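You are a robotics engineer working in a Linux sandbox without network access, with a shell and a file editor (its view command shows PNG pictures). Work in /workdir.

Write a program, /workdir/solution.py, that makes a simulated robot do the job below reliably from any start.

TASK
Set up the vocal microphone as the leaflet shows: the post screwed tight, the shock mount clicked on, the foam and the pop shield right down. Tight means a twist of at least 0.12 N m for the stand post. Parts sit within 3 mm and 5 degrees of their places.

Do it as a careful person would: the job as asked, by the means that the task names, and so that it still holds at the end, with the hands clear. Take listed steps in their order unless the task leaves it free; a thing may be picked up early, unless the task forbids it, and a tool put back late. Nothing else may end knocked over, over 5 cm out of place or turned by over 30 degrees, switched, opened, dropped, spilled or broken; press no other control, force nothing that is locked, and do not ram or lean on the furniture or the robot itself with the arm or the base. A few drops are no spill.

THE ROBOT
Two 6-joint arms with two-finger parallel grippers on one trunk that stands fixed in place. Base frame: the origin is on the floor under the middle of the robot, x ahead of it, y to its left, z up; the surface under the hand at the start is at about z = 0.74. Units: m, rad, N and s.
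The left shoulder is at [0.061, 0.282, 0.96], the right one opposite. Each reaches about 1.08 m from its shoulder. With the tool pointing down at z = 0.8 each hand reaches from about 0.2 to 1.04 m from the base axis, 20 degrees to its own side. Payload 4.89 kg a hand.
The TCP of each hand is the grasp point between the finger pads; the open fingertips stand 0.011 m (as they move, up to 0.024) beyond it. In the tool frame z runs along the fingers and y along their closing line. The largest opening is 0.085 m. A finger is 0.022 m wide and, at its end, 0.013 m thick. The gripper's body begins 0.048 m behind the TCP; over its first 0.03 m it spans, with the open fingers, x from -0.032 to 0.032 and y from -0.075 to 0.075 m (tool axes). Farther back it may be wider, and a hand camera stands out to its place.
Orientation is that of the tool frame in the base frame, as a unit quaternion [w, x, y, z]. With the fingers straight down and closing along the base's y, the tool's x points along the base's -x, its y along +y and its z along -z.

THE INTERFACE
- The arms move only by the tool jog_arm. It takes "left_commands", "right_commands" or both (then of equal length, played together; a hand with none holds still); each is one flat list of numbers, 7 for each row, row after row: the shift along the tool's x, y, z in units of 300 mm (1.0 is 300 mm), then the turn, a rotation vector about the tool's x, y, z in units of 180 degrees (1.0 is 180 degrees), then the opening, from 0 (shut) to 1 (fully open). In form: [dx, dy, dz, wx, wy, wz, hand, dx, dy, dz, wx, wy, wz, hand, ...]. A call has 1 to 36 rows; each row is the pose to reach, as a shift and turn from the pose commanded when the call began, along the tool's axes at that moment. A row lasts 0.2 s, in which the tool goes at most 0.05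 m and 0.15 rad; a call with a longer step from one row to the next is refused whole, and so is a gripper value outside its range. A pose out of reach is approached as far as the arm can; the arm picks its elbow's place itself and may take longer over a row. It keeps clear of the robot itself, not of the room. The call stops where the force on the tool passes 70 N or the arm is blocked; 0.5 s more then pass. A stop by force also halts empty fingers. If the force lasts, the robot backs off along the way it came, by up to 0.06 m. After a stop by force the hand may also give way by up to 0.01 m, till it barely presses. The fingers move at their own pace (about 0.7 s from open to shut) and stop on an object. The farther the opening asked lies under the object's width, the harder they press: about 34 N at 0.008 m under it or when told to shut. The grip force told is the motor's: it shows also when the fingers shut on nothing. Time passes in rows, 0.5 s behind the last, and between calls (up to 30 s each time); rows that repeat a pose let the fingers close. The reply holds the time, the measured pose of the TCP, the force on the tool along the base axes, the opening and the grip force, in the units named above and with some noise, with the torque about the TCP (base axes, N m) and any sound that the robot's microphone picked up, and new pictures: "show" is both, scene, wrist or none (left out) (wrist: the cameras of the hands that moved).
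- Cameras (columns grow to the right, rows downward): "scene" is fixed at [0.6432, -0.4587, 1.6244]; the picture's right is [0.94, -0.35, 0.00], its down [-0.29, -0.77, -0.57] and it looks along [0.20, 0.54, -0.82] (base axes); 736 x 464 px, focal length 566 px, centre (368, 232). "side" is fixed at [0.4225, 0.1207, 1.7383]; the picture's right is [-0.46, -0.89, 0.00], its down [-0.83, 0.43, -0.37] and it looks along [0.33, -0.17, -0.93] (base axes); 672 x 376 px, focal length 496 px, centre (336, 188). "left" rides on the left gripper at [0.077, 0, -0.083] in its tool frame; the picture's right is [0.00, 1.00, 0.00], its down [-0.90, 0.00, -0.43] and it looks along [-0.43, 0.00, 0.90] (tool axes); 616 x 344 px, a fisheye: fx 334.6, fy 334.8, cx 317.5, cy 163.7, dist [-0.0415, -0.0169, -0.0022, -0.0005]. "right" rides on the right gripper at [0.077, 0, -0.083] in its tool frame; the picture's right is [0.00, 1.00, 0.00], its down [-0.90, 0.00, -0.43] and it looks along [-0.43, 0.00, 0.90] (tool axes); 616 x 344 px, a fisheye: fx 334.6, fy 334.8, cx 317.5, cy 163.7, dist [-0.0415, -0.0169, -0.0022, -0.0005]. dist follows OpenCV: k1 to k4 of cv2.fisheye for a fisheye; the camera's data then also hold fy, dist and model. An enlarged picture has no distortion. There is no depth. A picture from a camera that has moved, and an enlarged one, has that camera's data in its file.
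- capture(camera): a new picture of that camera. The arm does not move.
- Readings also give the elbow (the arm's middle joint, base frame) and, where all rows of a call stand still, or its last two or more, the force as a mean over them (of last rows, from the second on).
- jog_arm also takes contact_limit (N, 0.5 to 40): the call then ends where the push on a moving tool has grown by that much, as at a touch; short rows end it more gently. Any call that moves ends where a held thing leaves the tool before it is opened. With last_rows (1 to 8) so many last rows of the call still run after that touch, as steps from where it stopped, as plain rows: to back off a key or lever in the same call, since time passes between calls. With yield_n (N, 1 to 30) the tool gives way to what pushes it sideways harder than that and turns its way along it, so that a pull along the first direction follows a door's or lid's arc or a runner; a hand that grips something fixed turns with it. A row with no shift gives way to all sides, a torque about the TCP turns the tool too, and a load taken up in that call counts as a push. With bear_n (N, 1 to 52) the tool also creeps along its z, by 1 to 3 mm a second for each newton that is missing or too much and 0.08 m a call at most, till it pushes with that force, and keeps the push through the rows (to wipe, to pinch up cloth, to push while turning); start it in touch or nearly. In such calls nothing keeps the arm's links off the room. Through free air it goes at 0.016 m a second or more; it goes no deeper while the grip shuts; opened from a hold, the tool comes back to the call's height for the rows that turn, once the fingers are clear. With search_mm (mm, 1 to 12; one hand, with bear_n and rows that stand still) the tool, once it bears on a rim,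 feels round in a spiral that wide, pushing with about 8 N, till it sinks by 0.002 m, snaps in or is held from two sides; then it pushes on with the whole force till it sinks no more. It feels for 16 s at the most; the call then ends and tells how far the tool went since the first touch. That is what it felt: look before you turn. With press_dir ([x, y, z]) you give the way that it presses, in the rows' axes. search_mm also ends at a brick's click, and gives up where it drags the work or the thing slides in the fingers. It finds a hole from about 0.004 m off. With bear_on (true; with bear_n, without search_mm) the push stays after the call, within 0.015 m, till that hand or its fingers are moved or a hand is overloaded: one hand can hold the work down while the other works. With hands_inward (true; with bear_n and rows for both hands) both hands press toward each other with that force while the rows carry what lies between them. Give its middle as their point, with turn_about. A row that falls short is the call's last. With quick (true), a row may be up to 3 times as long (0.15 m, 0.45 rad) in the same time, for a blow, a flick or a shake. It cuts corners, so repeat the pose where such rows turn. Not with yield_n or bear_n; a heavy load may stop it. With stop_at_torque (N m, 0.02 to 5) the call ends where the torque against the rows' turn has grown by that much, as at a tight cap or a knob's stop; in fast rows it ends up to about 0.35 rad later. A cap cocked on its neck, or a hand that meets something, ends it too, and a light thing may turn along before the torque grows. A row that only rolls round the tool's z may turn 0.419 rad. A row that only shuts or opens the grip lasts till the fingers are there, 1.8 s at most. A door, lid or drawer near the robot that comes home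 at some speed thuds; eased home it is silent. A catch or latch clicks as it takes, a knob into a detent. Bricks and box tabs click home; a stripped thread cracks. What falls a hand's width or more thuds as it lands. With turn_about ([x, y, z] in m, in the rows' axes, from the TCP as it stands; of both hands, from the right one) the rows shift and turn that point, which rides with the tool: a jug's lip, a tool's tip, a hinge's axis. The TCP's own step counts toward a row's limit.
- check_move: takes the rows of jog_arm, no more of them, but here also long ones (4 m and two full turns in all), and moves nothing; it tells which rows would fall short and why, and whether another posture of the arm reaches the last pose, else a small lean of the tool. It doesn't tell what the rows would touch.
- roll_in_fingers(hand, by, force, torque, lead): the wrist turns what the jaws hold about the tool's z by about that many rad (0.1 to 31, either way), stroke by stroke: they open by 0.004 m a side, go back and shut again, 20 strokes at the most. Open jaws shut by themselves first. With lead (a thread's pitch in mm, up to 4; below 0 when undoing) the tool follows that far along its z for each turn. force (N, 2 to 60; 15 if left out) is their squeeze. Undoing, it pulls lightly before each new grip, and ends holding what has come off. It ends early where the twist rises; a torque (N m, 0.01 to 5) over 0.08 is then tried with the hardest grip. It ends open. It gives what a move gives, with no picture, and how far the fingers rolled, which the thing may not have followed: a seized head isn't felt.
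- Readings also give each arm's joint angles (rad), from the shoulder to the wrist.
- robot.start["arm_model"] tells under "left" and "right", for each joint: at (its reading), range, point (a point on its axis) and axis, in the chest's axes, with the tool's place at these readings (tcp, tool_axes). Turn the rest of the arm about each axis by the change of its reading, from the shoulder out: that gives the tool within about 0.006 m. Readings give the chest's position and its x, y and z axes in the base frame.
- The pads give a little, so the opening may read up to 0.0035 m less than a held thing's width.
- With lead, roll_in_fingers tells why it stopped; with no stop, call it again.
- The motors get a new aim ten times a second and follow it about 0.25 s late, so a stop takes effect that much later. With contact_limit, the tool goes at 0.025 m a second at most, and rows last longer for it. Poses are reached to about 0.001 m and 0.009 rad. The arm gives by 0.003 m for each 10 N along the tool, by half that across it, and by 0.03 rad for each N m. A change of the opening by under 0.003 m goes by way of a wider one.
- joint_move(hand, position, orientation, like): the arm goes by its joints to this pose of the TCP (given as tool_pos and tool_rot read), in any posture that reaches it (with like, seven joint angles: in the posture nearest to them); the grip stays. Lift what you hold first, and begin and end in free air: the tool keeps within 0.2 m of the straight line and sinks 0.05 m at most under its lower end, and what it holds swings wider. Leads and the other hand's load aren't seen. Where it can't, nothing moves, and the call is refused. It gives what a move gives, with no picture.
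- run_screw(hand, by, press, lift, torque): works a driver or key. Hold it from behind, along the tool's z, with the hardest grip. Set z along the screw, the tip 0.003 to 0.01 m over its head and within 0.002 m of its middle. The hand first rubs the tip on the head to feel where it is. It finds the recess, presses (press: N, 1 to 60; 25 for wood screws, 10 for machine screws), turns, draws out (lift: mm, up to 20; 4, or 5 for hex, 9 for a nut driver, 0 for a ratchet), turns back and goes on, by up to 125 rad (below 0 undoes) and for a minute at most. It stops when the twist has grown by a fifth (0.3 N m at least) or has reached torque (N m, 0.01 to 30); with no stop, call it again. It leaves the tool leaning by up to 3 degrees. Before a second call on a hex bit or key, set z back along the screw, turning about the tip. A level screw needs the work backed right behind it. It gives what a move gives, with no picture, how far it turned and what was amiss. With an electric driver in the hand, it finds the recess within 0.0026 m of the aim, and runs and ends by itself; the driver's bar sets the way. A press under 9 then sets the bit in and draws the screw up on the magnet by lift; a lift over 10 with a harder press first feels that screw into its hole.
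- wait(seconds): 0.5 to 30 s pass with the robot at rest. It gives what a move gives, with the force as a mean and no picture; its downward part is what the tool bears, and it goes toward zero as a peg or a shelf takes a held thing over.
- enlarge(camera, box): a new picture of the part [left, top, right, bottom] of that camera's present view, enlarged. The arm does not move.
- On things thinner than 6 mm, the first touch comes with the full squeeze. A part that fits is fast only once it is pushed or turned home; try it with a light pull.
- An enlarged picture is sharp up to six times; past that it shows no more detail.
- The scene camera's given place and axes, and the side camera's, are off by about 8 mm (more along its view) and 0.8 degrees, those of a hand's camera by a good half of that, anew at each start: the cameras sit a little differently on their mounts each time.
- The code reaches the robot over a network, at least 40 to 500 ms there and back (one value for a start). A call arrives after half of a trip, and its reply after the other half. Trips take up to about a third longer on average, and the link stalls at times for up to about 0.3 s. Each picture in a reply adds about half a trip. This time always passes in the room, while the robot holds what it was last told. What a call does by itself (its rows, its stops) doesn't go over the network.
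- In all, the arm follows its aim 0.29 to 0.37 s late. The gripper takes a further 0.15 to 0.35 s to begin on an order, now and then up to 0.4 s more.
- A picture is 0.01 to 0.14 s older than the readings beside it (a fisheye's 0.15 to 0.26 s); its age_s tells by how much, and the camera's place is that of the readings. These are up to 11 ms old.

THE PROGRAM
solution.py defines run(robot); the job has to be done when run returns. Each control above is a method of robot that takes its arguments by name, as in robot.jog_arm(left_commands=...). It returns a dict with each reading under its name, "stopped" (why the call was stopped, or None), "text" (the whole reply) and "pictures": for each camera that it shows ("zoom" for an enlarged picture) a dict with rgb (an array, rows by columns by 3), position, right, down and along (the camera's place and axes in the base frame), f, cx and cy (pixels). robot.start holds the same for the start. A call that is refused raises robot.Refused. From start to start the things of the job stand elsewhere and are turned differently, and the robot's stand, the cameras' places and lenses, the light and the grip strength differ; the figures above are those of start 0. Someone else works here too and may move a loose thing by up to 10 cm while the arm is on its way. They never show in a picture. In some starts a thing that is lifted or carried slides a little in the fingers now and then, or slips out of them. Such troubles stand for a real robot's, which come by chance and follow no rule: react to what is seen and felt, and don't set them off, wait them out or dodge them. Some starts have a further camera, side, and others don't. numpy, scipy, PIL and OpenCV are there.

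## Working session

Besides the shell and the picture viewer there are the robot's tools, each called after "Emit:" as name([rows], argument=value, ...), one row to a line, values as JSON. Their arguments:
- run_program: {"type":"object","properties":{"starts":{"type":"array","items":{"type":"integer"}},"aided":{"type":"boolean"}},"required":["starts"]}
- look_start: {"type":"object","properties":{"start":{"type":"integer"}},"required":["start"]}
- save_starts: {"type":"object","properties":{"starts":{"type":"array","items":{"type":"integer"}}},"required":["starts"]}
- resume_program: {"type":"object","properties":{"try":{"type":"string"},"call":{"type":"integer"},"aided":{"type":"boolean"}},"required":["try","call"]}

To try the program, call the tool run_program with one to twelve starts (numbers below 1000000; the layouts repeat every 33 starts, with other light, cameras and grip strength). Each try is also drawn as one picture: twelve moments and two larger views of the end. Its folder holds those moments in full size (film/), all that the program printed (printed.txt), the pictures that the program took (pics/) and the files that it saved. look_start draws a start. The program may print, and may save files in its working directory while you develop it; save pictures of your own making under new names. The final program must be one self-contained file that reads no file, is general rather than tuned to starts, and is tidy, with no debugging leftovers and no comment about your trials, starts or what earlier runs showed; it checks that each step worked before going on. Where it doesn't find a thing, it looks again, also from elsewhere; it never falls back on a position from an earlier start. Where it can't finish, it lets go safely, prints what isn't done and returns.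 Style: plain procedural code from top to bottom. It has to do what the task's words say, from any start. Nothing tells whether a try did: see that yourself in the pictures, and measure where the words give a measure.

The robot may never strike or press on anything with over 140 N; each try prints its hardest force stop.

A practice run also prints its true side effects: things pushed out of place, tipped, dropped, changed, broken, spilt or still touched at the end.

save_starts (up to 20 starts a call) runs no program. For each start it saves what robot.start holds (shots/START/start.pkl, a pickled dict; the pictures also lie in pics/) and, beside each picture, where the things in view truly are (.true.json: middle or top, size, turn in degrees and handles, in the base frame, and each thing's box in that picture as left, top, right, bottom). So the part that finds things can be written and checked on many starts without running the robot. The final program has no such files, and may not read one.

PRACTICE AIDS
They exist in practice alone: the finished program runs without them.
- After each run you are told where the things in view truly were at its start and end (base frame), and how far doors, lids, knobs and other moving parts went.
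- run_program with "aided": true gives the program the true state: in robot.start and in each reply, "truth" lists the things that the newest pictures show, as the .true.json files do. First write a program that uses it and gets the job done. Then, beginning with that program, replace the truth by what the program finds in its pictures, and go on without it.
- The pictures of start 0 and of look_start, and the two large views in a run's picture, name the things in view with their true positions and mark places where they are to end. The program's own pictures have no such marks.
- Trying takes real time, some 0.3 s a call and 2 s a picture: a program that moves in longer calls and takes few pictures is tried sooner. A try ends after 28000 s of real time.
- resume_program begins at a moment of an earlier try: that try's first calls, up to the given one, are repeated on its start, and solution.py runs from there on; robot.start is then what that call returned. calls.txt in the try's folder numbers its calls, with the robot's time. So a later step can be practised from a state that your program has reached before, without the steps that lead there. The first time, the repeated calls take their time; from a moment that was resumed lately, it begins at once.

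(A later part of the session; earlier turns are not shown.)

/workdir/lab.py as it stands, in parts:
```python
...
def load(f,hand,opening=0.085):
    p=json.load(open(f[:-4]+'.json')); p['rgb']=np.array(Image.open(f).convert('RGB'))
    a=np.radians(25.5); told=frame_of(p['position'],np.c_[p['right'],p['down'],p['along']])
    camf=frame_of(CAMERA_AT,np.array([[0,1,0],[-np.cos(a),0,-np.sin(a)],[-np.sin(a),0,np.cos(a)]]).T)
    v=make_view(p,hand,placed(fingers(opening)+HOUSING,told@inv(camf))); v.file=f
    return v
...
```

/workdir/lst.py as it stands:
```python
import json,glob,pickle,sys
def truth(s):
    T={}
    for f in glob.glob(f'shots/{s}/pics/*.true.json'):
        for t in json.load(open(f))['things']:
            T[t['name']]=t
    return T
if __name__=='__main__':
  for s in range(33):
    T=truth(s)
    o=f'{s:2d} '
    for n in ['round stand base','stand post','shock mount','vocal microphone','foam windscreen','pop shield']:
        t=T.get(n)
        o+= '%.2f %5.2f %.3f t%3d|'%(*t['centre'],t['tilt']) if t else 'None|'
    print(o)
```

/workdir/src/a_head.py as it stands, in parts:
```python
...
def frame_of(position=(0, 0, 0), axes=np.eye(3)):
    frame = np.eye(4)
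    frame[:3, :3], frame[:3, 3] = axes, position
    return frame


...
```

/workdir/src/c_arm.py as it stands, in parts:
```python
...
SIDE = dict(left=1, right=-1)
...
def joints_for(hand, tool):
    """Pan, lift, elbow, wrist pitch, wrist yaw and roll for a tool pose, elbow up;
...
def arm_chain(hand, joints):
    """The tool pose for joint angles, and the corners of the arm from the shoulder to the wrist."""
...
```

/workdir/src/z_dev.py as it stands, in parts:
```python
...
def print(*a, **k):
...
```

```bash
cd /workdir; cat src/k_mate.py src/m_run.py src/z_dev.py; cat lab.py
```

```text
# ---------------------------------------------------------------- putting a part on

def mouth_of(cell, part):
    return to_world(seat_of(cell, part), UP * part.depth)


def on_seat(cell, part):
    """A part's pose in the frame of its seat."""
    hand = holder_of(cell, part)
    pose = tool_of(cell, hand) @ cell.held[hand].pose if hand else cell.poses[part.name]
    return inv(seat_of(cell, part)) @ pose


def has_entered(cell, part):
    pose = on_seat(cell, part)
    return norm(pose[:2, 3]) < 4 * MM and -4 * MM < pose[2, 3] < part.depth - 3 * MM and tilt_of(pose) < 10 * DEGREE


def check_stack(cell, views, part, others):
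    """Refines the pose of the stand, and that of the piece which takes the part."""
    names, base = [each.name for each in [BASE] + cell.fitted], cell.poses[BASE.name]
    stack = [piece for each in [BASE] + cell.fitted for piece in placed(each.shape, inv(base) @ cell.poses[each.name])]
    pose, share, count = fit(views, stack, base, others + standing_shapes(cell, names), base, FLAT, 3 * MM)
    print('DEBUG  stack', ((pose - base)[:3, 3] / MM).round(1), round(turn_of(inv(base) @ pose)[2] / DEGREE, 1), round(share, 2), count, end=' ')
    if share < 0.45:
        raise Trouble('the stand is no longer where it was')
    move_stack(cell, pose)
    if part.on is not BASE:
        pose, others = cell.poses[part.on.name], others + standing_shapes(cell, [part.on.name])
        cell.poses[part.on.name] = fit(views, part.on.shape, pose, others, pose, [0.3 * MM] * 3 + [0.008] * 3, 1.5 * MM)[0]


def measure_held(cell, hand, part):
    """Looks with both cameras at the held part and its place, and refines the poses of both."""
    held, tool = cell.held[hand], tool_of(cell, hand)
    views = [look(cell, side, mouth_of(cell, part) + UP * 0.02, 0.095) for side in SIDE]
    check_stack(cell, views, part, placed(part.shape, tool @ held.pose))
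    spread, best = [3 * MM, 0.7 * MM, 4 * MM, 0.012, 0.06, 0.015], (None, 0.0, 0)
    for slip, swing in sorted(product((0, 8, -8, 16, 26), (0, 0.12, -0.12, 0.3, -0.3)), key=lambda s: abs(s[0]) + 60 * abs(s[1])):
        start = raised(tool @ motion(turn=(0, swing, 0)) @ held.pose, -slip * MM)
        found = fit(views, part.shape, start, standing_shapes(cell), tool, spread, 5 * MM)
        best = max(best, found, key=lambda entry: entry[1])
        if best[1] > part.sure + 0.05:
            break
    if best[1] < 0.4:
        raise Trouble(f'the {part.name} is not seen well in the fingers')
    print('held', ((best[0] - tool @ held.pose)[:3, 3] / MM).round(1), round(best[1], 2), best[2], end=' ')  # dbg
    held.pose = inv(tool) @ best[0]
    print('off', (on_seat(cell, part)[:3, 3] / MM).round(1), round(tilt_of(on_seat(cell, part)) / DEGREE, 1))  # dbg


def tool_over_seat(cell, hand, part, height):
    """The tool pose that holds the part in line with its seat, at a height over it."""
    pose = on_seat(cell, part)
    spin = np.arctan2(pose[1, 0] - pose[0, 1], pose[0, 0] + pose[1, 1])
    spin = np.round(spin / np.pi) * np.pi if part is SHIELD else spin
    return seat_of(cell, part) @ motion(UP * height, UP * spin) @ inv(cell.held[hand].pose)


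def line_up(cell, hand, part):
    """Brings the held part just over its place, until the pictures show it in line."""
    for _ in range(5):
        measure_held(cell, hand, part)
        pose = on_seat(cell, part)
        if norm(pose[:2, 3]) < 0.45 * MM and tilt_of(pose) < DEGREE and pose[2, 3] < part.depth + 8 * MM:
            return
        goal = tool_over_seat(cell, hand, part, part.depth + 5 * MM)
        slide_exactly(cell, hand, goal, cell.held[hand].pose[:3, 3], step=5 * MM, contact_limit=4)


def insert(cell, hand, part):
    """Carries the held part to its place and slides it on; tells whether a click was heard."""
    held = cell.held[hand]
    spin = best_placing(cell, around_seat(cell, part), hand, part, inv(held.pose), held.width)[1]
    park(cell, OTHER[hand])
    if spin is None:
        put_back(cell, hand)
        raise Trouble(f'the {part.name} cannot be put on as it is held')
    travel(cell, hand, seat_of(cell, part) @ frame_of(UP * (part.depth + HOVER)) @ spin @ inv(held.pose))
    watch(cell, OTHER[hand], mouth_of(cell, part) + UP * 0.01, tool_of(cell, hand)[:3, 1])
    for attempt in range(4):
        line_up(cell, hand, part)
        goal = tool_over_seat(cell, hand, part, -2 * MM - part.push * 0.3 * MM)
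        heard = slide(cell, hand, goal, step=2 * MM, contact_limit=part.push)['text']
        print('DEBUG pushed', (on_seat(cell, part)[:3, 3] / MM).round(1), cell.reading[f'{hand}_wrist_force'], heard.count('snap'), cell.reading['stopped'] and cell.reading['stopped'][:20])
        if attempt and not has_entered(cell, part):
            tool = tool_of(cell, hand)
            heard += jog(cell, hand, [tool] * 2, bear_n=max(part.push, 8), search_mm=3,
                         press_dir=(-UP @ tool[:3, :3]).tolist())['text']
        if part is MOUNT and 'snap' not in heard:
            measure_held(cell, hand, part)
        if has_entered(cell, part):
            return 'snap' in heard
        slide(cell, hand, raised(tool_of(cell, hand), 8 * MM))
    raise Trouble(f'the {part.name} does not go on')


def inspect(cell, hand, part):
    """Looks from the side at a part that has been let go; returns how far it stands over its seat."""
    target = mouth_of(cell, part) + UP * 0.01
    watch(cell, OTHER[hand], target, tool_of(cell, hand)[:3, 1])
    views = [look(cell, side, target, 0.1) for side in SIDE]
    check_stack(cell, views, part, [])
    pose, share, _ = fit_on_seat(cell, views, part)
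    if share < 0.4:
        raise Trouble(f'the {part.name} is not seen on its place')
    cell.poses[part.name] = pose
    print('inspect', part.name, (on_seat(cell, part)[:3, 3] / MM).round(1), round(tilt_of(on_seat(cell, part)) / DEGREE, 1), round(share, 2))  # dbg
    return on_seat(cell, part)[2, 3]


def come_from_above(cell, part, height, opening):
    """Sends the hand with the most room over a part on its place, pointing down.
    Returns the hand and its pose with the TCP at a height on the part's axis."""
    around, pose = around_seat(cell, part), seat_of(cell, part) @ frame_of(UP * on_seat(cell, part)[2, 3])
    tools = [pose @ spin @ motion(UP * height, (0, np.pi, 0)) for spin in spins_of(BASE)]
    choices = [(tool, backed(tool, APPROACH)) for tool in tools]
    cost, number, hand = min(((*cheapest(cell, around, hand, choices, bare_hand(opening)), hand) for hand in SIDE),
                             key=lambda entry: entry[0])
    if number is None:
        raise Trouble(f'no hand can get over the {part.name}')
    park(cell, OTHER[hand])
    set_opening(cell, hand, opening)
    travel(cell, hand, choices[number][1])
    check_stack(cell, [look(cell, hand, pose[:3, 3], 0.1)], part, [])
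    shift = seat_of(cell, part) @ frame_of(UP * on_seat(cell, part)[2, 3]) @ inv(pose)
    return hand, shift @ tools[number]


def press_home(cell, part):
    """Presses on a part's top with the fingertips; tells the hand and whether a click was heard."""
    top, opening = part.top
    hand, touching = come_from_above(cell, part, top + tip_reach(opening), opening)
    force = part.push + 10
    slide_exactly(cell, hand, backed(touching, 6 * MM), step=6 * MM, contact_limit=4)
    travel_down = on_seat(cell, part)[2, 3] + 3 * MM + force * 0.3 * MM
    heard = slide(cell, hand, backed(touching, -travel_down), step=1.5 * MM, contact_limit=force)['text']
    slide(cell, hand, backed(touching, APPROACH))
    return hand, 'snap' in heard


# ---------------------------------------------------------------- screwing the post down

COLLAR_GRIP, COLLAR_WIDTH, THREAD_LEAD = 0.032, 0.022, 1.4 * MM / (2 * np.pi)
LEAST_TWIST, GOOD_TWIST = 0.145, 0.175


def free_rolls(cell, hand, tool, opening):
    """The runs of angles by which the tool can be rolled about its z without meeting anything."""
    around, angles = surroundings(cell, hand, [POST.name, BASE.name]), np.arange(-2.8, 2.81, 0.1) - joints_for(hand, tool)[5]
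    free = [clearance(cell, around, hand, tool @ spun(angle), bare_hand(opening))[0] > 0.01 for angle in angles]
    return [(angles[run][0], angles[run][-1]) for run in ndimage.find_objects(ndimage.label(free)[0])]


def stroke(cell, hand, start, angle, sink):
    """Turns the post clockwise, sinking with its thread; tells whether the twist has risen."""
    tools = [start @ motion(UP * min(turn * THREAD_LEAD, sink), UP * turn)
             for turn in np.linspace(0, angle, int(angle / 0.135) + 2)[1:]]
    return bool(follow(cell, hand, tools, stop_at_torque=0.1)['stopped'])


def start_thread(cell, hand):
    """Gives the post its first turn before it is let go, where it is held from above."""
    tool = tool_of(cell, hand)
    if tilt_of(tool) > np.pi - 3 * DEGREE:
        for low, high in free_rolls(cell, hand, tool, COLLAR_WIDTH + RELEASE_ROOM):
            if low <= 0.1 < high:
                stroke(cell, hand, backed(tool, -0.6 * MM), min(high, 4.2), 2 * MM)


def roll_by(cell, hand, angle):
    start = tool_of(cell, hand)
    return follow(cell, hand, [start @ spun(turn) for turn in np.linspace(0, angle, int(abs(angle) / 0.38) + 2)[1:]])


def creep_tight(cell, hand):
    """Turns on in small steps until the twist is good or has stopped growing; returns the highest twist."""
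    twists = []
    for _ in range(24):
        twists.append(roll_by(cell, hand, 0.02)[f'{hand}_ft_torque'][2])
        if len(twists) >= 6 and not 0.05 < np.mean(twists[-6:]) < GOOD_TWIST:
            break
    print('DEBUG twists', twists)
    return np.convolve(twists, np.ones(6) / 6, 'valid').max()


def screw_down(cell):
    """Turns the post by its collar, stroke by stroke, until it is tight; returns the hand."""
    opening, gap = COLLAR_WIDTH + RELEASE_ROOM, max(on_seat(cell, POST)[2, 3], 0)
    hand, tool = come_from_above(cell, POST, COLLAR_GRIP, opening)
    slide_exactly(cell, hand, tool, step=6 * MM, contact_limit=4)
    low, high = max(free_rolls(cell, hand, tool, opening), key=lambda run: (run[0] <= 0.1 and run[1] >= -0.1, run[1] - run[0]), default=(0, 0))
    sweep = min(high - low - 0.5, 4.2)
    if sweep < 0.3:
        raise Trouble('there is no room to turn the post')
    tool, turned_by, twist = tool @ spun(high - 0.5 - sweep), 0, 0
    print('DEBUG screw', hand, round(low, 1), round(high, 1), round(gap / MM, 1))
    while twist < LEAST_TWIST and turned_by < 48:
        start = backed(tool, -min(turned_by * THREAD_LEAD, gap))
        roll_by(cell, hand, joints_for(hand, start)[5] - joints_for(hand, tool_of(cell, hand))[5])
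        slide_exactly(cell, hand, start)
        set_opening(cell, hand, 0)
        if abs(cell.reading[f'{hand}_opening'] - COLLAR_WIDTH) > 4 * MM:
            raise Trouble('the fingers did not close well on the collar')
        if stroke(cell, hand, start, sweep, max(gap - turned_by * THREAD_LEAD, 0)):
            twist = creep_tight(cell, hand)
        turned_by += max(joints_for(hand, tool_of(cell, hand))[5] - joints_for(hand, start)[5], 0.3)
        print('DEBUG  stroke', round(turned_by, 1), cell.reading[f'{hand}_wrist_force'], cell.reading[f'{hand}_opening'], round(twist, 3))
        set_opening(cell, hand, opening)
    slide(cell, hand, backed(tool_of(cell, hand), APPROACH), step=0.015)
    if twist < LEAST_TWIST:
        raise Trouble('the post does not get tight')
    return hand

# ---------------------------------------------------------------- the job

def new_cell(robot):
    """All that the program knows of the robot and the table."""
    cell = SimpleNamespace(
        robot=robot, reading=dict(robot.start), rng=np.random.default_rng(0), calibrated=False, doubt=0.0,
        offset={hand: np.zeros(3) for hand in SIDE}, mounting={hand: np.eye(4) for hand in SIDE}, lens={},
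        opening={hand: FULL_OPENING for hand in SIDE}, held={hand: None for hand in SIDE},
        board=frame_of(np.r_[(WORK_LOW + WORK_HIGH) / 2, BOARD_TOP]), clutter=np.zeros((0, 3)), fixtures=[],
        poses={}, missing=set(), fitted=[])
    for hand in SIDE:
        view = make_view(robot.start['pictures'][hand], hand, [])
        cell.lens[hand] = SimpleNamespace(frame=inv(tool_of(cell, hand)) @ view.told, focal=view.focal,
                                          centre=view.centre, size=np.array(view.rgb.shape[1::-1]))
    return cell


def draw_back(cell):
    """Takes both hands out of the work, letting go of anything that they do not carry."""
    for hand in SIDE:
        tool = tool_of(cell, hand)
        if cell.held[hand] and tool[2, 3] < 1.1:
            slide(cell, hand, raised(tool, 0.04), step=0.01)
        elif not cell.held[hand] and cell.opening[hand] < FULL_OPENING and tool[2, 3] < 1.05:
            let_go(cell, hand)
    for hand in sorted(SIDE, key=lambda side: cell.opening[side] < FULL_OPENING):
        park(cell, hand)


def fit_part(cell, part):
    """One go at a step, from wherever it stands; ends with the part checked on its seat."""
    hand, clicked = holder_of(cell, part), False
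    if hand or not has_entered(cell, part):
        hand = hand or pick_up(cell, part)
        clicked = insert(cell, hand, part)
        if part is POST:
            start_thread(cell, hand)
        let_go(cell, hand)
        inspect(cell, hand, part)
    if part is POST:
        inspect(cell, screw_down(cell), part)
    elif on_seat(cell, part)[2, 3] > 1.5 * MM or (part is MOUNT and not clicked):
        hand, clicked = press_home(cell, part)
        inspect(cell, hand, part)
    pose = on_seat(cell, part)
    if pose[2, 3] > 2 * MM or tilt_of(pose) > 5 * DEGREE:
        raise Trouble(f'the {part.name} is not right down')


def complete_step(cell, part):
    """Tries a step several times, looking around anew after each trouble."""
    for attempt in range(7):
        try:
            if attempt:
                draw_back(cell)
            if attempt or not cell.calibrated or part.name in cell.missing:
                look_around(cell, part)
            cell.doubt = 0.7 * max(attempt - 1, 0)
            fit_part(cell, part)
            cell.fitted.append(part)
            print(f'The {part.name} is on.')
            return True
        except (Trouble, cell.robot.Refused) as trouble:
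            print(f'Trouble: {trouble}')
    return False


def run(robot):
    cell = new_cell(robot)
    for hand in SIDE:
        tool = tool_of(cell, hand)
        slide(cell, hand, raised(tool, max(1.1 - tool[2, 3], 0)))
    for part in STEPS:
        if not complete_step(cell, part):
            print('Not done:', ', '.join(later.name for later in STEPS[STEPS.index(part):]))
            break
    try:
        for hand in SIDE:
            if cell.held[hand]:
                put_back(cell, hand)
        draw_back(cell)
    except (Trouble, robot.Refused) as trouble:
        print(f'Trouble while clearing the hands: {trouble}')

import time as _time, builtins as _b, traceback as _tb, pickle as _pk
_run = run
_new_cell = new_cell
_S = {}
def new_cell(robot):
    _S['cell'] = _new_cell(robot); return _S['cell']
def print(*a, **k):
    s = ' '.join(map(str, a))
    with open('log.txt', 'a') as f:
        if s.startswith(('DEBUG', 'T', 'Not')): f.write('[%4.0f %4.0f] ' % (_time.time() - _S['t0'], _S['cell'].reading.get('time_s', 0)))
        f.write(s.replace('DEBUG ', '') + k.get('end', '\n'))
    if s.startswith(('Trouble', 'Not done')): _b.print(s[:140])
    if s.startswith(('T', 'Not')):
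        c = _S['cell']; _S['n'] = _S.get('n', 0) + 1
        _pk.dump({k: v for k, v in vars(c).items() if k != 'robot'} | dict(reading={k: v for k, v in c.reading.items() if k != 'pictures'}), open('cell%d.pkl' % _S['n'], 'wb'))
def run(robot):
    _S['t0'] = _time.time(); _S['n'] = 0
    try:
        _run(robot)
    except Exception:
        _b.print(_tb.format_exc()[-1200:])
    _b.print('real', round(_time.time() - _S['t0']), 's')
import glob,json,time,sys,pickle
for f in sorted(glob.glob('/workdir/src/[a-y]_*.py')): exec(compile(open(f).read(),f,'exec'))
from PIL import Image
np.set_printoptions(precision=3,suppress=True,linewidth=170)
def bare_cell():
    return SimpleNamespace(offset={h:np.zeros(3) for h in SIDE},mounting={h:np.eye(4) for h in SIDE},poses={},board=None)
def load(f,hand,opening=0.085):
    p=json.load(open(f[:-4]+'.json')); p['rgb']=np.array(Image.open(f).convert('RGB'))
    a=np.radians(25.5); told=frame_of(p['position'],np.c_[p['right'],p['down'],p['along']])
    camf=frame_of(CAMERA_AT,np.array([[0,1,0],[-np.cos(a),0,-np.sin(a)],[-np.sin(a),0,np.cos(a)]]).T)
    v=make_view(p,hand,placed(fingers(opening)+HOUSING,told@inv(camf))); v.file=f
    return v
def survey_views(run,k=0):
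    fs=sorted(glob.glob(f'/workdir/runs/{run}/pics/*zoom.png'))[k:24:2]
    return [load(f,'right' if i<6 else 'left') for i,f in enumerate(fs)]
def draw(v,shape,size=300,others=[],pad=0.6,gam=0.7):
    P,N=clear_edges(v,shape,others,0.002)
    if len(P)<3: return np.zeros((size,size,3),np.uint8)
    uv=project(v,P); m=(uv.min(0)+uv.max(0))/2; h=np.ptp(uv,axis=0).max()*pad; s=size/2/h
    im=cv2.warpAffine((255*(v.rgb/255)**gam).astype(np.uint8),np.array([[s,0,size/2-s*m[0]],[0,s,size/2-s*m[1]]]),(size,size),flags=cv2.INTER_CUBIC)
    e,w=edge_offsets(v,P,N,0.0012); sl=0.0005+0.5*norm(P[0]-v.frame[:3,3])/v.focal
    for p,ok in zip((uv-m)*s+size/2,(abs(e)<sl)&(w>0.5)): cv2.circle(im,tuple(np.round(p*16).astype(int).tolist()),12,(0,255,0) if ok else (255,0,255),-1,cv2.LINE_AA,4)
    return im
def sheet(ims,cols,out='/workdir/v/a.png'):
    ims=ims+[ims[0]*0]*(-len(ims)%cols); Image.fromarray(np.vstack([np.hstack(ims[i:i+cols]) for i in range(0,len(ims),cols)])).save(out)
FULL=dict(base='round stand base',post='stand post',mount='shock mount',mic='vocal microphone',foam='foam windscreen',shield='pop shield')
MID=dict(base=17,post=38,mount=26,mic=62.5,foam=34,shield=112)
def truth(s):
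    T={}
    for f in glob.glob(f'/workdir/shots/{s%33}/pics/*.true.json'):
        for t in json.load(open(f))['things']: T[t['name']]=t
    return T
PN=dict(zip(['base','shield','foam','mic','mount','post'],PARTS)); SHAPES={k:p.shape for k,p in PN.items()}
def topview(pts,val,lo,hi,scale=700,r=1):
    im=np.full((int(0.85*scale),int(1.3*scale),3),255,np.uint8); o=np.argsort(val)
    col=cv2.applyColorMap(np.uint8(np.clip((val-lo)/(hi-lo),0,1)*255)[:,None],cv2.COLORMAP_TURBO)[:,0,::-1]
    for x in np.arange(0.4,1.25,0.1): cv2.line(im,(0,int((1.22-x)*scale)),(9999,int((1.22-x)*scale)),(225,225,225)); cv2.putText(im,'%.1f'%x,(0,int((1.22-x)*scale)),0,0.4,(0,0,0))
    for y in np.arange(-0.6,0.65,0.1): cv2.line(im,(int((0.65-y)*scale),0),(int((0.65-y)*scale),9999),(225,225,225)); cv2.putText(im,'%.1f'%y,(int((0.65-y)*scale),12),0,0.4,(0,0,0))
    for p,k in zip(pts[o],col[o]): cv2.circle(im,(int((0.65-p[1])*scale),int((1.22-p[0])*scale)),r,k.tolist(),-1)
    return im
```

```bash
cd /workdir; ls runs runs/022_start34; cat runs/022_start34/log.txt | cut -c1-200 | head -150; python lst.py 2>/dev/null | head -50
```

```text
runs:
003_start0
004_start1
005_start1
006_start1
007_start1
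008_start1
009_start1
010_start1
010_start17
011_start1
011_start17
012_start1
013_start1
014_start1
015_start1
016_start1
017_start1
018_start1
019_start33
019_start35
019_start40
020_start33
020_start35
021_start34
022_start34

runs/022_start34:
calls.txt
cell1.pkl
cell2.pkl
cell3.pkl
cell4.pkl
cell5.pkl
cell6.pkl
cell7.pkl
film
film.png
log.txt
pics
printed.txt
solution.py
[  91   52] found base (array([0.6407, 0.1467, 0.752 ]), 0) 0.94 2106
[  98   52] found pop shield (array([0.8007, 0.1996, 0.7521]), 1) 0.8 2330
[ 100   52] found foam (array([0.8017, 0.0996, 0.752 ]), 0) 0.99 954
[ 102   52] found microphone (array([ 0.8483, -0.0135,  0.752 ]), 0) 0.88 1885
[ 105   52] found shock mount (array([ 0.7455, -0.0565,  0.752 ]), 0) 0.79 1381
[ 109   52] found post (array([ 0.6796, -0.1454,  0.74  ]), 0) 0.78 797
[ 128   52] grasp post right cost 3.69 pitch 0
[ 161   88] close post [-0.6  0.4 -0. ] 0.85 89
[ 194  105]  stack [ 0.2 -0.2  0. ] 0.4 0.57 457 held [-2.1 -0.4  0.8] 0.79 59 off [ 0.2 -5.6 51.1] 0.8
[ 206  110]  stack [-0.6 -0.6  0. ] -0.8 0.61 428 held [ 0.9  0.5 -0.7] 0.8 61 off [-0.   1.9 17. ] 0.7
[ 217  114]  stack [0.6 0.3 0. ] 0.5 0.59 426 held [-0.4 -0.1  0.8] 0.86 59 off [ 0.   0.  18.4] 0.3
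[ 223  117] pushed [-0.4 -0.6  7.4] [-0.7, -0.1, 0.2] 0 stopped in row 8 (ri
[ 244  127]  stack [-1.3 -0.4  0. ] -1.0 0.61 422 inspect post [-0.4  0.6  6.6] 0.4 0.84
[ 260  140]  stack [1.  1.1 0. ] 0.8 0.81 186 [ 266  146] screw right -3.0 2.6 6.6
[ 289  161]  stroke 4.2 [-3.3, -6.0, 2.1] 0.0219 0
[ 314  178]  stroke 8.4 [-1.6, -4.2, 0.3] 0.0218 0
[ 350  195]  stroke 12.6 [3.1, -5.4, 3.3] 0.0219 0
[ 387  212]  stroke 16.8 [0.5, 1.1, -0.2] 0.0219 0
[ 423  228]  stroke 21.0 [-0.3, -4.3, -0.9] 0.0214 0
[ 461  246] twists [0.19, 0.15, 0.18, 0.17, 0.23, 0.18]
[ 461  246]  stroke 22.5 [1.3, -2.2, 2.7] 0.0214 0.183
[ 476  254]  stack [0.  0.8 0. ] 0.6 0.59 384 inspect post [ 0.2 -1.   2.1] 0.2 0.8
[ 476  254] Trouble: the post is not right down
[ 566  318] found base (array([0.6409, 0.1476, 0.752 ]), 0) 0.71 2121
[ 567  318] found pop shield (array([0.8009, 0.2004, 0.7522]), 1) 0.75 2108
[ 567  318] found foam (array([0.8028, 0.0998, 0.752 ]), 0) 0.69 955
[ 569  318] found microphone (array([ 0.8483, -0.0123,  0.752 ]), 0) 0.69 1877
[ 570  318] found shock mount (array([ 0.746 , -0.0564,  0.752 ]), 0) 0.63 1399
[ 571  318] found post (array([0.6414, 0.1479, 0.7733]), 1) 0.68 793
[ 583  333]  stack [-0.6  0.2  0. ] 0.4 0.89 184 [ 591  339] screw left -2.9 2.7 0.3
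[ 615  353] twists [0.21, 0.22, 0.21, 0.16, 0.15, 0.19]
[ 615  353]  stroke 0.3 [-2.8, -0.4, 0.4] 0.0219 0.19
[ 635  366]  stack [0.8 0.9 0. ] 0.3 0.59 354 inspect post [ 1.  -0.6  1.1] 0.3 0.83
[ 635  366] The post is on.
[ 639  366] grasp shock mount right cost 0.5 pitch 0
[ 655  382] close shock mount [-0.9  0.4 -0. ] 0.82 126
[ 665  390] Trouble: the fingers did not close well on the shock mount
[ 750  449] found base (array([0.6407, 0.1477, 0.752 ]), 0) 0.74 2109
[ 751  449] found pop shield (array([0.8014, 0.1999, 0.7519]), 2) 0.8 2075
[ 752  449] found foam (array([0.8021, 0.0997, 0.752 ]), 0) 0.94 955
[ 752  449] found microphone (array([ 0.8489, -0.0131,  0.752 ]), 0) 0.77 1882
[ 756  449] found shock mount (array([ 0.7738, -0.0063,  0.752 ]), 0) 0.72 1448
[ 769  449] grasp shock mount right cost 1.12 pitch 15
[ 792  478] close shock mount [-0.2 -0.2 -0. ] 0.85 127
[ 822  497]  stack [-0.1 -0.1  0. ] -0.1 0.68 440 held [-0.5  0.2 -0.2] 0.79 191 off [ 1.8 -0.4 52. ] 1.1
[ 834  503]  stack [-0.2  0.2  0. ] -0.3 0.66 429 held [-0.2  0.2  0. ] 0.79 211 off [-0.6  0.1 20.9] 0.5
[ 845  507]  stack [0.5 0.4 0. ] 0.1 0.67 421 held [-0.4 -0.1 -0.1] 0.69 213 off [ 1.2 -0.5 20.7] 0.5
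[ 854  511]  stack [-0.3 -0.5  0. ] 0.3 0.7 425 held [ 0.4  0.  -0. ] 0.81 212 off [-0.2  0.4 21.1] 0.3
[ 863  515]  stack [0.1 0.  0. ] -0.1 0.68 426 held [0.1 0.1 0.2] 0.81 212 off [-0.2 -0.9 20.9] 0.3
[ 876  523] pushed [ 0.1  0.7 -0.3] [-0.5, -4.9, 10.6] 1 None
[ 885  529]  stack [-0.1 -0.   0. ] 0.1 0.73 361 inspect shock mount [-0.1  0.3 -0.3] 0.7 0.85
[ 885  529] The shock mount is on.
[ 887  529] grasp microphone right cost 0.52 pitch 15
[ 897  540] close microphone [-0.3  0.1  0. ] 0.91 166
[ 920  557]  stack [0.3 0.1 0. ] 0.2 0.7 465 held [ 0.2  0.8 -0.6] 0.83 229 off [-0.6  2.3 61.2] 0.2
[ 933  562]  stack [0.2 0.1 0. ] 0.3 0.79 466 held [ 0.3 -0.1  0. ] 0.81 256 off [ 0.2  0.  33.5] 0.4
[ 940  568] pushed [-0.4  0.3 -1. ] [0.6, 0.1, 3.0] 0 None
[ 952  573]  stack [-0.1 -0.2  0. ] -0.1 0.79 463 inspect microphone [-0.3  0.3 -0.9] 0.6 0.89
[ 952  573] The microphone is on.
[ 955  573] grasp foam right cost 0.68 pitch 15
[ 966  585] close foam [-0.   0.3  0. ] 0.99 98
[ 998  604]  stack [-0.1 -0.2  0. ] 0.0 0.87 520 held [-0.1  0.5  2. ] 0.89 126 off [-3.1  2.3 92.9] 0.8
[1012  609]  stack [-0.2  0.4 -0. ] -0.1 0.88 499 held [-0.2  0.4 -0.3] 0.82 124 off [-0.6 -0.1 60.3] 0.2
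[1024  614]  stack [ 0.1 -0.1 -0. ] -0.1 0.88 501 held [ 0.1 -0.1  0.4] 0.87 121 off [ 0.5  0.  59.6] 0.6
[1036  618]  stack [-0.1 -0.1 -0. ] -0.0 0.88 502 held [-0.3 -0.4 -0.1] 0.85 123 off [ 0.3  0.2 60.6] 0.2
[1051  627] pushed [-0.3 -0.8  0.9] [0.5, -0.3, 1.1] 0 stopped in row 1 (ri
[1064  632]  stack [-0.1 -0.1  0. ] -0.0 0.86 329 inspect foam [-0.6 -0.1  1.1] 0.7 0.94
[1064  632] The foam is on.
[1065  632] grasp pop shield left cost 3.9 pitch 0
[1082  646] close pop shield [0.6 0.2 0. ] 0.99 99
[1115  664]  stack [ 0.5  0.7 -0. ] 0.3 0.81 624 held [-2.2 -2.1  0.8] 0.85 164 off [ 4.7 -4.5 54.3] 0.5
[1129  670]  stack [-0.3 -0.3  0. ] -0.1 0.77 608 held [ 0.  -0.3  0.4] 0.83 190 off [ 0.8 -0.4 23.5] 0.3
[1140  674]  stack [-0.1  0.1  0. ] -0.1 0.78 612 held [-0.2  0.4 -0.1] 0.84 192 off [-1.4 -0.8 23. ] 0.4
[1152  679]  stack [0.1 0.  0. ] -0.0 0.77 605 held [ 0.7  0.4 -0.1] 0.83 192 off [-0.7 -0.4 24.4] 0.4
[1164  683]  stack [0.  0.1 0. ] 0.1 0.76 614 held [-0.4 -0.3 -0.1] 0.82 190 off [ 1.4 -0.1 22.7] 0.3
[1177  690] pushed [0.7 0.7 3.9] [-1.2, 0.7, 1.2] 0 stopped in row 13 (l
[1190  696]  stack [-0.3 -0.1 -0. ] 0.2 0.75 624 inspect pop shield [-0.8  0.2  2.2] 0.6 0.73
[1206  706]  stack [-0.5 -0.1 -0. ] -0.7 0.9 149 [1237  725]  stack [ 0.7 -0.4  0. ] 0.0 0.7 517 inspect pop shield [0.4 0.5 0.1] 1.4 0.74
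[1237  725] The pop shield is on.
 0 0.66  0.02 0.769 t  0|0.60 -0.14 0.778 t  0|0.78 -0.17 0.766 t  0|0.89 -0.21 0.762 t 87|0.87  0.30 0.768 t 90|0.80  0.20 0.864 t  1|
 1 0.64  0.15 0.769 t  0|0.68 -0.14 0.778 t  0|0.74 -0.06 0.778 t  0|0.85 -0.01 0.814 t  0|0.80  0.10 0.786 t  0|0.80  0.20 0.864 t  1|
 2 0.60  0.16 0.769 t  0|0.62  0.05 0.790 t  0|0.73 -0.09 0.766 t  0|0.88  0.06 0.814 t  0|0.84 -0.10 0.780 t 13|0.79  0.26 0.864 t  1|
 3 0.75  0.21 0.769 t  0|0.75 -0.05 0.778 t  0|0.83  0.10 0.778 t  0|0.94  0.03 0.814 t  0|0.80  0.37 0.774 t  0|0.84  0.31 0.864 t  1|
 4 0.62  0.14 0.769 t  0|0.69 -0.14 0.778 t  0|0.76 -0.07 0.778 t  0|0.98 -0.08 0.759 t 90|0.59 -0.09 0.786 t  0|0.82  0.19 0.864 t  1|
 5 0.69  0.07 0.769 t  0|0.59  0.02 0.778 t  0|0.76 -0.12 0.766 t  0|0.90  0.03 0.814 t  0|0.90  0.13 0.786 t  0|0.84  0.23 0.864 t  1|
 6 0.69  0.08 0.769 t  0|0.67 -0.09 0.790 t  0|0.79 -0.13 0.778 t  0|0.95 -0.04 0.814 t  0|0.88  0.08 0.786 t  0|0.87  0.18 0.864 t  1|
 7 0.63  0.26 0.769 t  0|0.59  0.04 0.790 t  0|0.74 -0.04 0.766 t  0|0.91  0.07 0.814 t  0|0.65  0.12 0.786 t  0|0.79  0.30 0.864 t  1|
 8 0.68  0.12 0.769 t  0|0.67  0.03 0.790 t  0|0.75 -0.10 0.766 t  0|0.90 -0.03 0.814 t  0|0.88  0.17 0.786 t  0|0.81  0.27 0.864 t  1|
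 9 0.65  0.12 0.769 t  0|0.62 -0.18 0.778 t  0|0.70 -0.21 0.766 t  0|0.81 -0.21 0.802 t  0|0.78  0.02 0.786 t  0|0.81  0.14 0.864 t  1|
10 0.67  0.02 0.769 t  0|0.73 -0.17 0.790 t  0|0.82 -0.26 0.778 t  0|0.91 -0.24 0.814 t  0|0.83  0.14 0.774 t  0|0.84  0.05 0.864 t  1|
11 0.82 -0.01 0.769 t  0|0.69 -0.24 0.778 t  0|0.76 -0.25 0.766 t  0|0.96 -0.20 0.797 t 43|0.78  0.20 0.774 t  0|0.79  0.10 0.864 t  1|
12 0.64  0.21 0.769 t  0|0.61  0.04 0.790 t  0|0.70 -0.12 0.766 t  0|0.82 -0.04 0.814 t  0|0.81  0.12 0.786 t  0|0.80  0.27 0.864 t  1|
13 0.65  0.06 0.769 t  0|0.69 -0.17 0.778 t  0|0.77 -0.12 0.778 t  0|0.89 -0.22 0.762 t 90|0.86  0.09 0.786 t  0|0.80  0.20 0.864 t  1|
14 0.84  0.03 0.769 t  0|0.70 -0.21 0.778 t  0|0.79 -0.15 0.778 t  0|0.96 -0.16 0.814 t  0|0.88 -0.21 0.774 t  0|0.89  0.16 0.864 t  1|
15 0.77  0.13 0.769 t  0|0.67 -0.10 0.778 t  0|0.77 -0.05 0.778 t  0|0.88 -0.07 0.814 t  0|0.95  0.04 0.786 t  0|0.85  0.25 0.864 t  1|
16 0.71  0.26 0.769 t  0|0.66 -0.11 0.778 t  0|0.82 -0.07 0.778 t  0|0.95 -0.16 0.762 t 89|0.86  0.02 0.786 t  0|0.85  0.25 0.864 t  1|
17 0.71  0.05 0.769 t  0|0.62 -0.16 0.778 t  0|0.69 -0.14 0.766 t  0|0.88 -0.03 0.814 t  0|0.89  0.11 0.786 t  0|0.80  0.20 0.864 t  1|
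18 0.64  0.09 0.769 t  0|0.67 -0.21 0.778 t  0|0.71 -0.11 0.778 t  0|0.89 -0.03 0.814 t  0|0.89  0.12 0.786 t  0|0.79  0.19 0.864 t  1|
19 0.62  0.09 0.769 t  0|0.57 -0.06 0.790 t  0|0.72 -0.17 0.778 t  0|0.81 -0.08 0.814 t  0|0.79  0.23 0.774 t  0|0.80  0.15 0.864 t  1|
20 0.65  0.10 0.769 t  0|0.57 -0.06 0.778 t  0|0.73 -0.06 0.778 t  0|0.89  0.03 0.814 t  0|0.80  0.31 0.774 t  0|0.82  0.24 0.864 t  1|
21 0.66  0.18 0.769 t  0|0.60 -0.01 0.778 t  0|0.77 -0.12 0.763 t 61|0.91  0.01 0.814 t  0|0.87  0.18 0.786 t  0|0.85  0.25 0.864 t  1|
22 0.67  0.08 0.769 t  0|0.62 -0.22 0.778 t  0|0.69 -0.13 0.778 t  0|0.97 -0.12 0.795 t 47|0.84 -0.08 0.786 t  0|0.80  0.16 0.864 t  1|
23 0.64  0.09 0.769 t  0|0.66 -0.07 0.790 t  0|0.78 -0.03 0.778 t  0|0.91 -0.02 0.814 t  0|0.82  0.30 0.774 t  0|0.80  0.23 0.864 t  1|
24 0.72 -0.05 0.769 t  0|0.75 -0.27 0.778 t  0|0.87 -0.20 0.778 t  0|0.97 -0.24 0.802 t  0|0.79  0.11 0.786 t  0|0.90  0.10 0.864 t  1|
25 0.62  0.05 0.769 t  0|0.62 -0.20 0.778 t  0|0.69 -0.20 0.763 t 61|0.83 -0.07 0.814 t  0|0.84  0.05 0.786 t  0|0.80  0.15 0.864 t  1|
26 0.78  0.08 0.769 t  0|0.57 -0.05 0.790 t  0|0.73 -0.07 0.778 t  0|0.83 -0.10 0.814 t  0|0.63 -0.06 0.786 t  0|0.80  0.22 0.864 t  1|
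27 0.64  0.06 0.769 t  0|0.61 -0.17 0.790 t  0|0.73 -0.22 0.766 t  0|0.91 -0.07 0.814 t  0|0.68 -0.13 0.786 t  0|0.80  0.15 0.864 t  1|
28 0.70  0.08 0.769 t  0|0.70 -0.23 0.778 t  0|0.83 -0.14 0.778 t  0|0.89 -0.20 0.802 t  0|0.92  0.13 0.786 t  0|0.85  0.18 0.864 t  1|
29 0.66  0.05 0.769 t  0|0.61 -0.10 0.778 t  0|0.70 -0.09 0.766 t  0|0.89  0.06 0.814 t  0|0.92 -0.10 0.780 t 16|0.85  0.25 0.864 t  1|
30 0.65  0.17 0.769 t  0|0.67  0.00 0.790 t  0|0.77 -0.00 0.778 t  0|0.91 -0.03 0.814 t  0|0.77 -0.12 0.774 t  0|0.80  0.27 0.864 t  1|
31 0.61  0.16 0.769 t  0|0.67 -0.17 0.778 t  0|0.73 -0.15 0.763 t 60|0.90 -0.20 0.762 t 87|0.75  0.06 0.786 t  0|0.79  0.21 0.864 t  1|
32 0.61  0.02 0.769 t  0|0.58 -0.12 0.790 t  0|0.71 -0.21 0.766 t  0|0.81 -0.17 0.814 t  0|0.89  0.14 0.786 t  0|0.79  0.14 0.864 t  1|
```

```bash
cd /workdir; cat > t3.py <<'E'
from lab import *
for s in [0,1,2,3,5,8,34]:
    st=pickle.load(open(f'shots/{s}/start.pkl','rb'))
    for h in SIDE:
        w,x,y,z=st[f'{h}_tool_rot']
        tool=frame_of(st[f'{h}_tool_pos'],Rotation.from_quat([x,y,z,w]).as_matrix())
        k=[k for k in st if 'joint' in k and h in k][0]
        print(s,h,np.array(st[f'{h}_tool_pos']),joints_for(h,tool),np.array(st[k]), np.array(st[f'{h}_elbow']), arm_chain(h,joints_for(h,tool))[1][1:3].round(3).tolist())
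E
python t3.py; head -c 3000 runs/022_start34/calls.txt
```

```text
0 left [0.574 0.29  1.093] [0.006 0.056 1.642 1.698 1.571 0.006] [-0.009  0.054  0.     1.642  1.698  1.571 -0.009] [0.083 0.411 1.382] [[0.085, 0.287, 1.384], [0.084, 0.42, 1.384]]
0 right [ 0.532 -0.178  1.034] [0.22  0.085 1.763 1.848 1.571 0.222] [0.22  0.084 0.    1.763 1.848 1.571 0.22 ] [ 0.092 -0.405  1.383] [[0.066, -0.282, 1.383], [0.095, -0.412, 1.383]]
1 left [0.636 0.283 1.03 ] [-0.006  0.234  1.599  1.833  1.571 -0.006] [0.003 0.234 0.    1.599 1.833 1.571 0.003] [0.16  0.414 1.372] [[0.158, 0.286, 1.373], [0.159, 0.419, 1.373]]
1 right [ 0.542 -0.142  1.095] [0.28  0.119 1.569 1.688 1.569 0.282] [0.279 0.119 0.    1.569 1.688 1.569 0.279] [ 0.107 -0.4    1.382] [[0.072, -0.278, 1.382], [0.108, -0.406, 1.382]]
2 left [0.668 0.419 1.074] [0.219 0.251 1.464 1.715 1.571 0.219] [-0.22   0.25   0.     1.464  1.716  1.571 -0.222] [0.164 0.437 1.371] [[0.192, 0.313, 1.372], [0.163, 0.443, 1.372]]
2 right [ 0.547 -0.121  1.083] [0.314 0.159 1.553 1.713 1.569 0.316] [0.312 0.159 0.    1.553 1.712 1.571 0.314] [ 0.121 -0.391  1.382] [[0.083, -0.272, 1.38], [0.124, -0.399, 1.38]]
3 left [0.632 0.388 0.997] [0.18  0.213 1.713 1.926 1.571 0.18 ] [-0.182  0.211  0.     1.714  1.925  1.571 -0.182] [0.148 0.427 1.375] [[0.172, 0.305, 1.375], [0.148, 0.436, 1.375]]
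3 right [ 0.558 -0.047  1.041] [0.427 0.299 1.487 1.786 1.571 0.429] [0.426 0.298 0.    1.487 1.787 1.571 0.426] [ 0.171 -0.363  1.364] [[0.119, -0.247, 1.366], [0.174, -0.368, 1.366]]
5 left [0.613 0.259 1.075] [-0.05   0.175  1.555  1.729  1.571 -0.05 ] [0.049 0.173 0.    1.555 1.73  1.571 0.049] [0.133 0.408 1.379] [[0.127, 0.283, 1.379], [0.134, 0.416, 1.379]]
5 right [ 0.61  -0.177  1.066] [0.192 0.237 1.501 1.738 1.571 0.192] [0.192 0.237 0.    1.501 1.738 1.571 0.192] [ 0.157 -0.395  1.373] [[0.133, -0.27, 1.373], [0.158, -0.401, 1.373]]
8 left [0.567 0.362 1.093] [0.15  0.009 1.692 1.7   1.571 0.15 ] [-0.152  0.007  0.     1.693  1.7    1.571 -0.152] [0.066 0.412 1.383] [[0.084, 0.289, 1.385], [0.064, 0.421, 1.385]]
8 right [ 0.603 -0.191  1.037] [0.172 0.222 1.595 1.817 1.571 0.172] [0.171 0.222 0.    1.595 1.817 1.571 0.171] [ 0.15  -0.397  1.372] [[0.129, -0.273, 1.375], [0.152, -0.404, 1.375]]
34 left [0.639 0.425 1.071] [0.241 0.183 1.556 1.739 1.571 0.241] [-0.243  0.182  0.     1.557  1.738  1.571 -0.243] [0.135 0.433 1.377] [[0.167, 0.309, 1.378], [0.135, 0.438, 1.378]]
34 right [ 0.644 -0.262  1.089] [0.042 0.238 1.44  1.678 1.571 0.042] [0.042 0.237 0.    1.44  1.677 1.571 0.042] [ 0.161 -0.407  1.37 ] [[0.154, -0.283, 1.373], [0.16, -0.416, 1.373]]
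1 1.5 s jog_arm
2 2.4 s jog_arm
3 4.5 s jog_arm
4 5.6 s jog_arm
5 8.1 s jog_arm
6 8.2 s enlarge
7 10.7 s jog_arm
8 10.9 s enlarge
9 13.4 s jog_arm
10 13.4 s enlarge
11 16.1 s jog_arm
12 16.2 s enlarge
13 18.6 s jog_arm
14 18.7 s enlarge
15 21.9 s jog_arm
16 22.0 s enlarge
17 27.5 s jog_arm
18 28.6 s jog_arm
19 32.9 s jog_arm
20 33.0 s enlarge
21 35.4 s jog_arm
22 35.5 s enlarge
23 37.7 s jog_arm
24 37.7 s enlarge
25 40.4 s jog_arm
26 40.4 s enlarge
27 42.8 s jog_arm
28 42.9 s enlarge
29 46.1 s jog_arm
30 46.2 s enlarge
31 51.7 s jog_arm
32 83.6 s jog_arm
33 87.8 s jog_arm
34 88.0 s enlarge
35 91.6 s jog_arm
36 92.5 s jog_arm
37 94.0 s jog_arm
38 95.4 s jog_arm
39 99.3 s jog_arm
40 100.4 s jog_arm
41 104.6 s jog_arm
42 104.7 s enlarge
43 104.8 s enlarge
44 107.2 s jog_arm
45 108.1 s jog_arm
46 108.9 s jog_arm
47 109.8 s jog_arm
48 109.9 s enlarge
49 110.0 s enlarge
50 111.2 s jog_arm
51 112.2 s jog_arm
52 113.1 s jog_arm
53 114.0 s jog_arm
54 114.0 s enlarge
55 114.2 s enlarge
56 116.7 s jog_arm
57 121.7 s jog_arm
58 123.6 s jog_arm
59 125.3 s jog_arm
60 126.4 s jog_arm
61 127.4 s jog_arm
62 127.5 s enlarge
63 127.7 s enlarge
64 132.5 s jog_arm
65 134.0 s jog_arm
66 139.9 s jog_arm
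67 139.9 s enlarge
68 143.6 s jog_arm
69 144.5 s jog_arm
70 145.4 s jog_arm
71 146.2 s jog_arm
72 148.4 s jog_arm
73 149.3 s jog_arm
74 150.2 s jog_arm
75 151.0 s jog_arm
76 151.9 s jog_arm
77 153.6 s jog_arm
78 160.6 s jog_arm
79 162.7 s jog_arm
80 165.8 s jog_arm
81 166.7 s jog_arm
82 167.6 s jog_arm
83 168.4 s jog_arm
84 169.3 s jog_arm
85 170.8 s jog_arm
86 177.8 s jog_arm
87 179.3 s jog_arm
88 182.4 s jog_arm
89 183.2 s jog_arm
90 184.1 s jog_arm
91 185.0 s jog_arm
92 185.8 s jog_arm
93 187.9 s jog_arm
94 195.0 s jog_arm
95 196.9 s jog_arm
96 199.9 s jog_arm
97 200.8 s jog_arm
98 201.7 s jog_arm
99 202.6 s jog_arm
100 204.4 s jog_arm
101 212.4 s jog_arm
102 214.7 s jog_arm
103 217.9 s jog_arm
104 218.8 s jog_arm
105 220.4 s jog_arm
106 227.5 s jog_arm
107 229.4 s jog_arm
108 232.6 s jog_arm
109 233.4 s jog_arm
110 234.3 s jog_arm
111 235.2 s jog_arm
112 236.1 s jog_arm
113 237.7 s jog_arm
114 240.7 s jog_arm
115 241.6 s jog_arm
116 242.5 s jog_arm
117 243.3 s jog_arm
118 244.2 s jog_arm
119 245.1 s jog_arm
120 246.0 s jog_arm
121 247.4 s jog_arm
122 249.1 s jog_arm
123 250.2 s jog_arm
124 254.3 s jog_arm
125 254.4 s enlarge
126 254.5 s enlarge
127 256.4 s jog_arm
128 258.1 s jog_arm
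129 262.1 s jog_arm
130 268.4 s jog_arm
131 270.2 s jog_arm
132 275.4 s jog_arm
133 275.5 s enlarge
134 277.9 s jog_arm
135 277.9 s enlarge
136 280.1 s jog_arm
137 280.2 s enlarge
138 282.8 s jog_arm
139 282.9 s enlarge
140 285.3 s jog_arm
141 285.4 s enlarge
142 288.6 s jog_arm
143 288.7 s enlarge
144 294.2 s jog_arm
145 295.2 s jog_arm
146 299.8 s jog_arm
147 299.9 s enlarge
148 302.3 s jog_arm
149 302.4 s enlarge
150 304.6 s jog_arm
151 304.6 s enlarge
152 307.3 s jog_arm
153 307.3 s enlarge
154 309.7 s jog_arm
155 309.8 s enlarge
156 313.0 s jog_arm
157 313.1 s enlarge
158 318.5 s j
```

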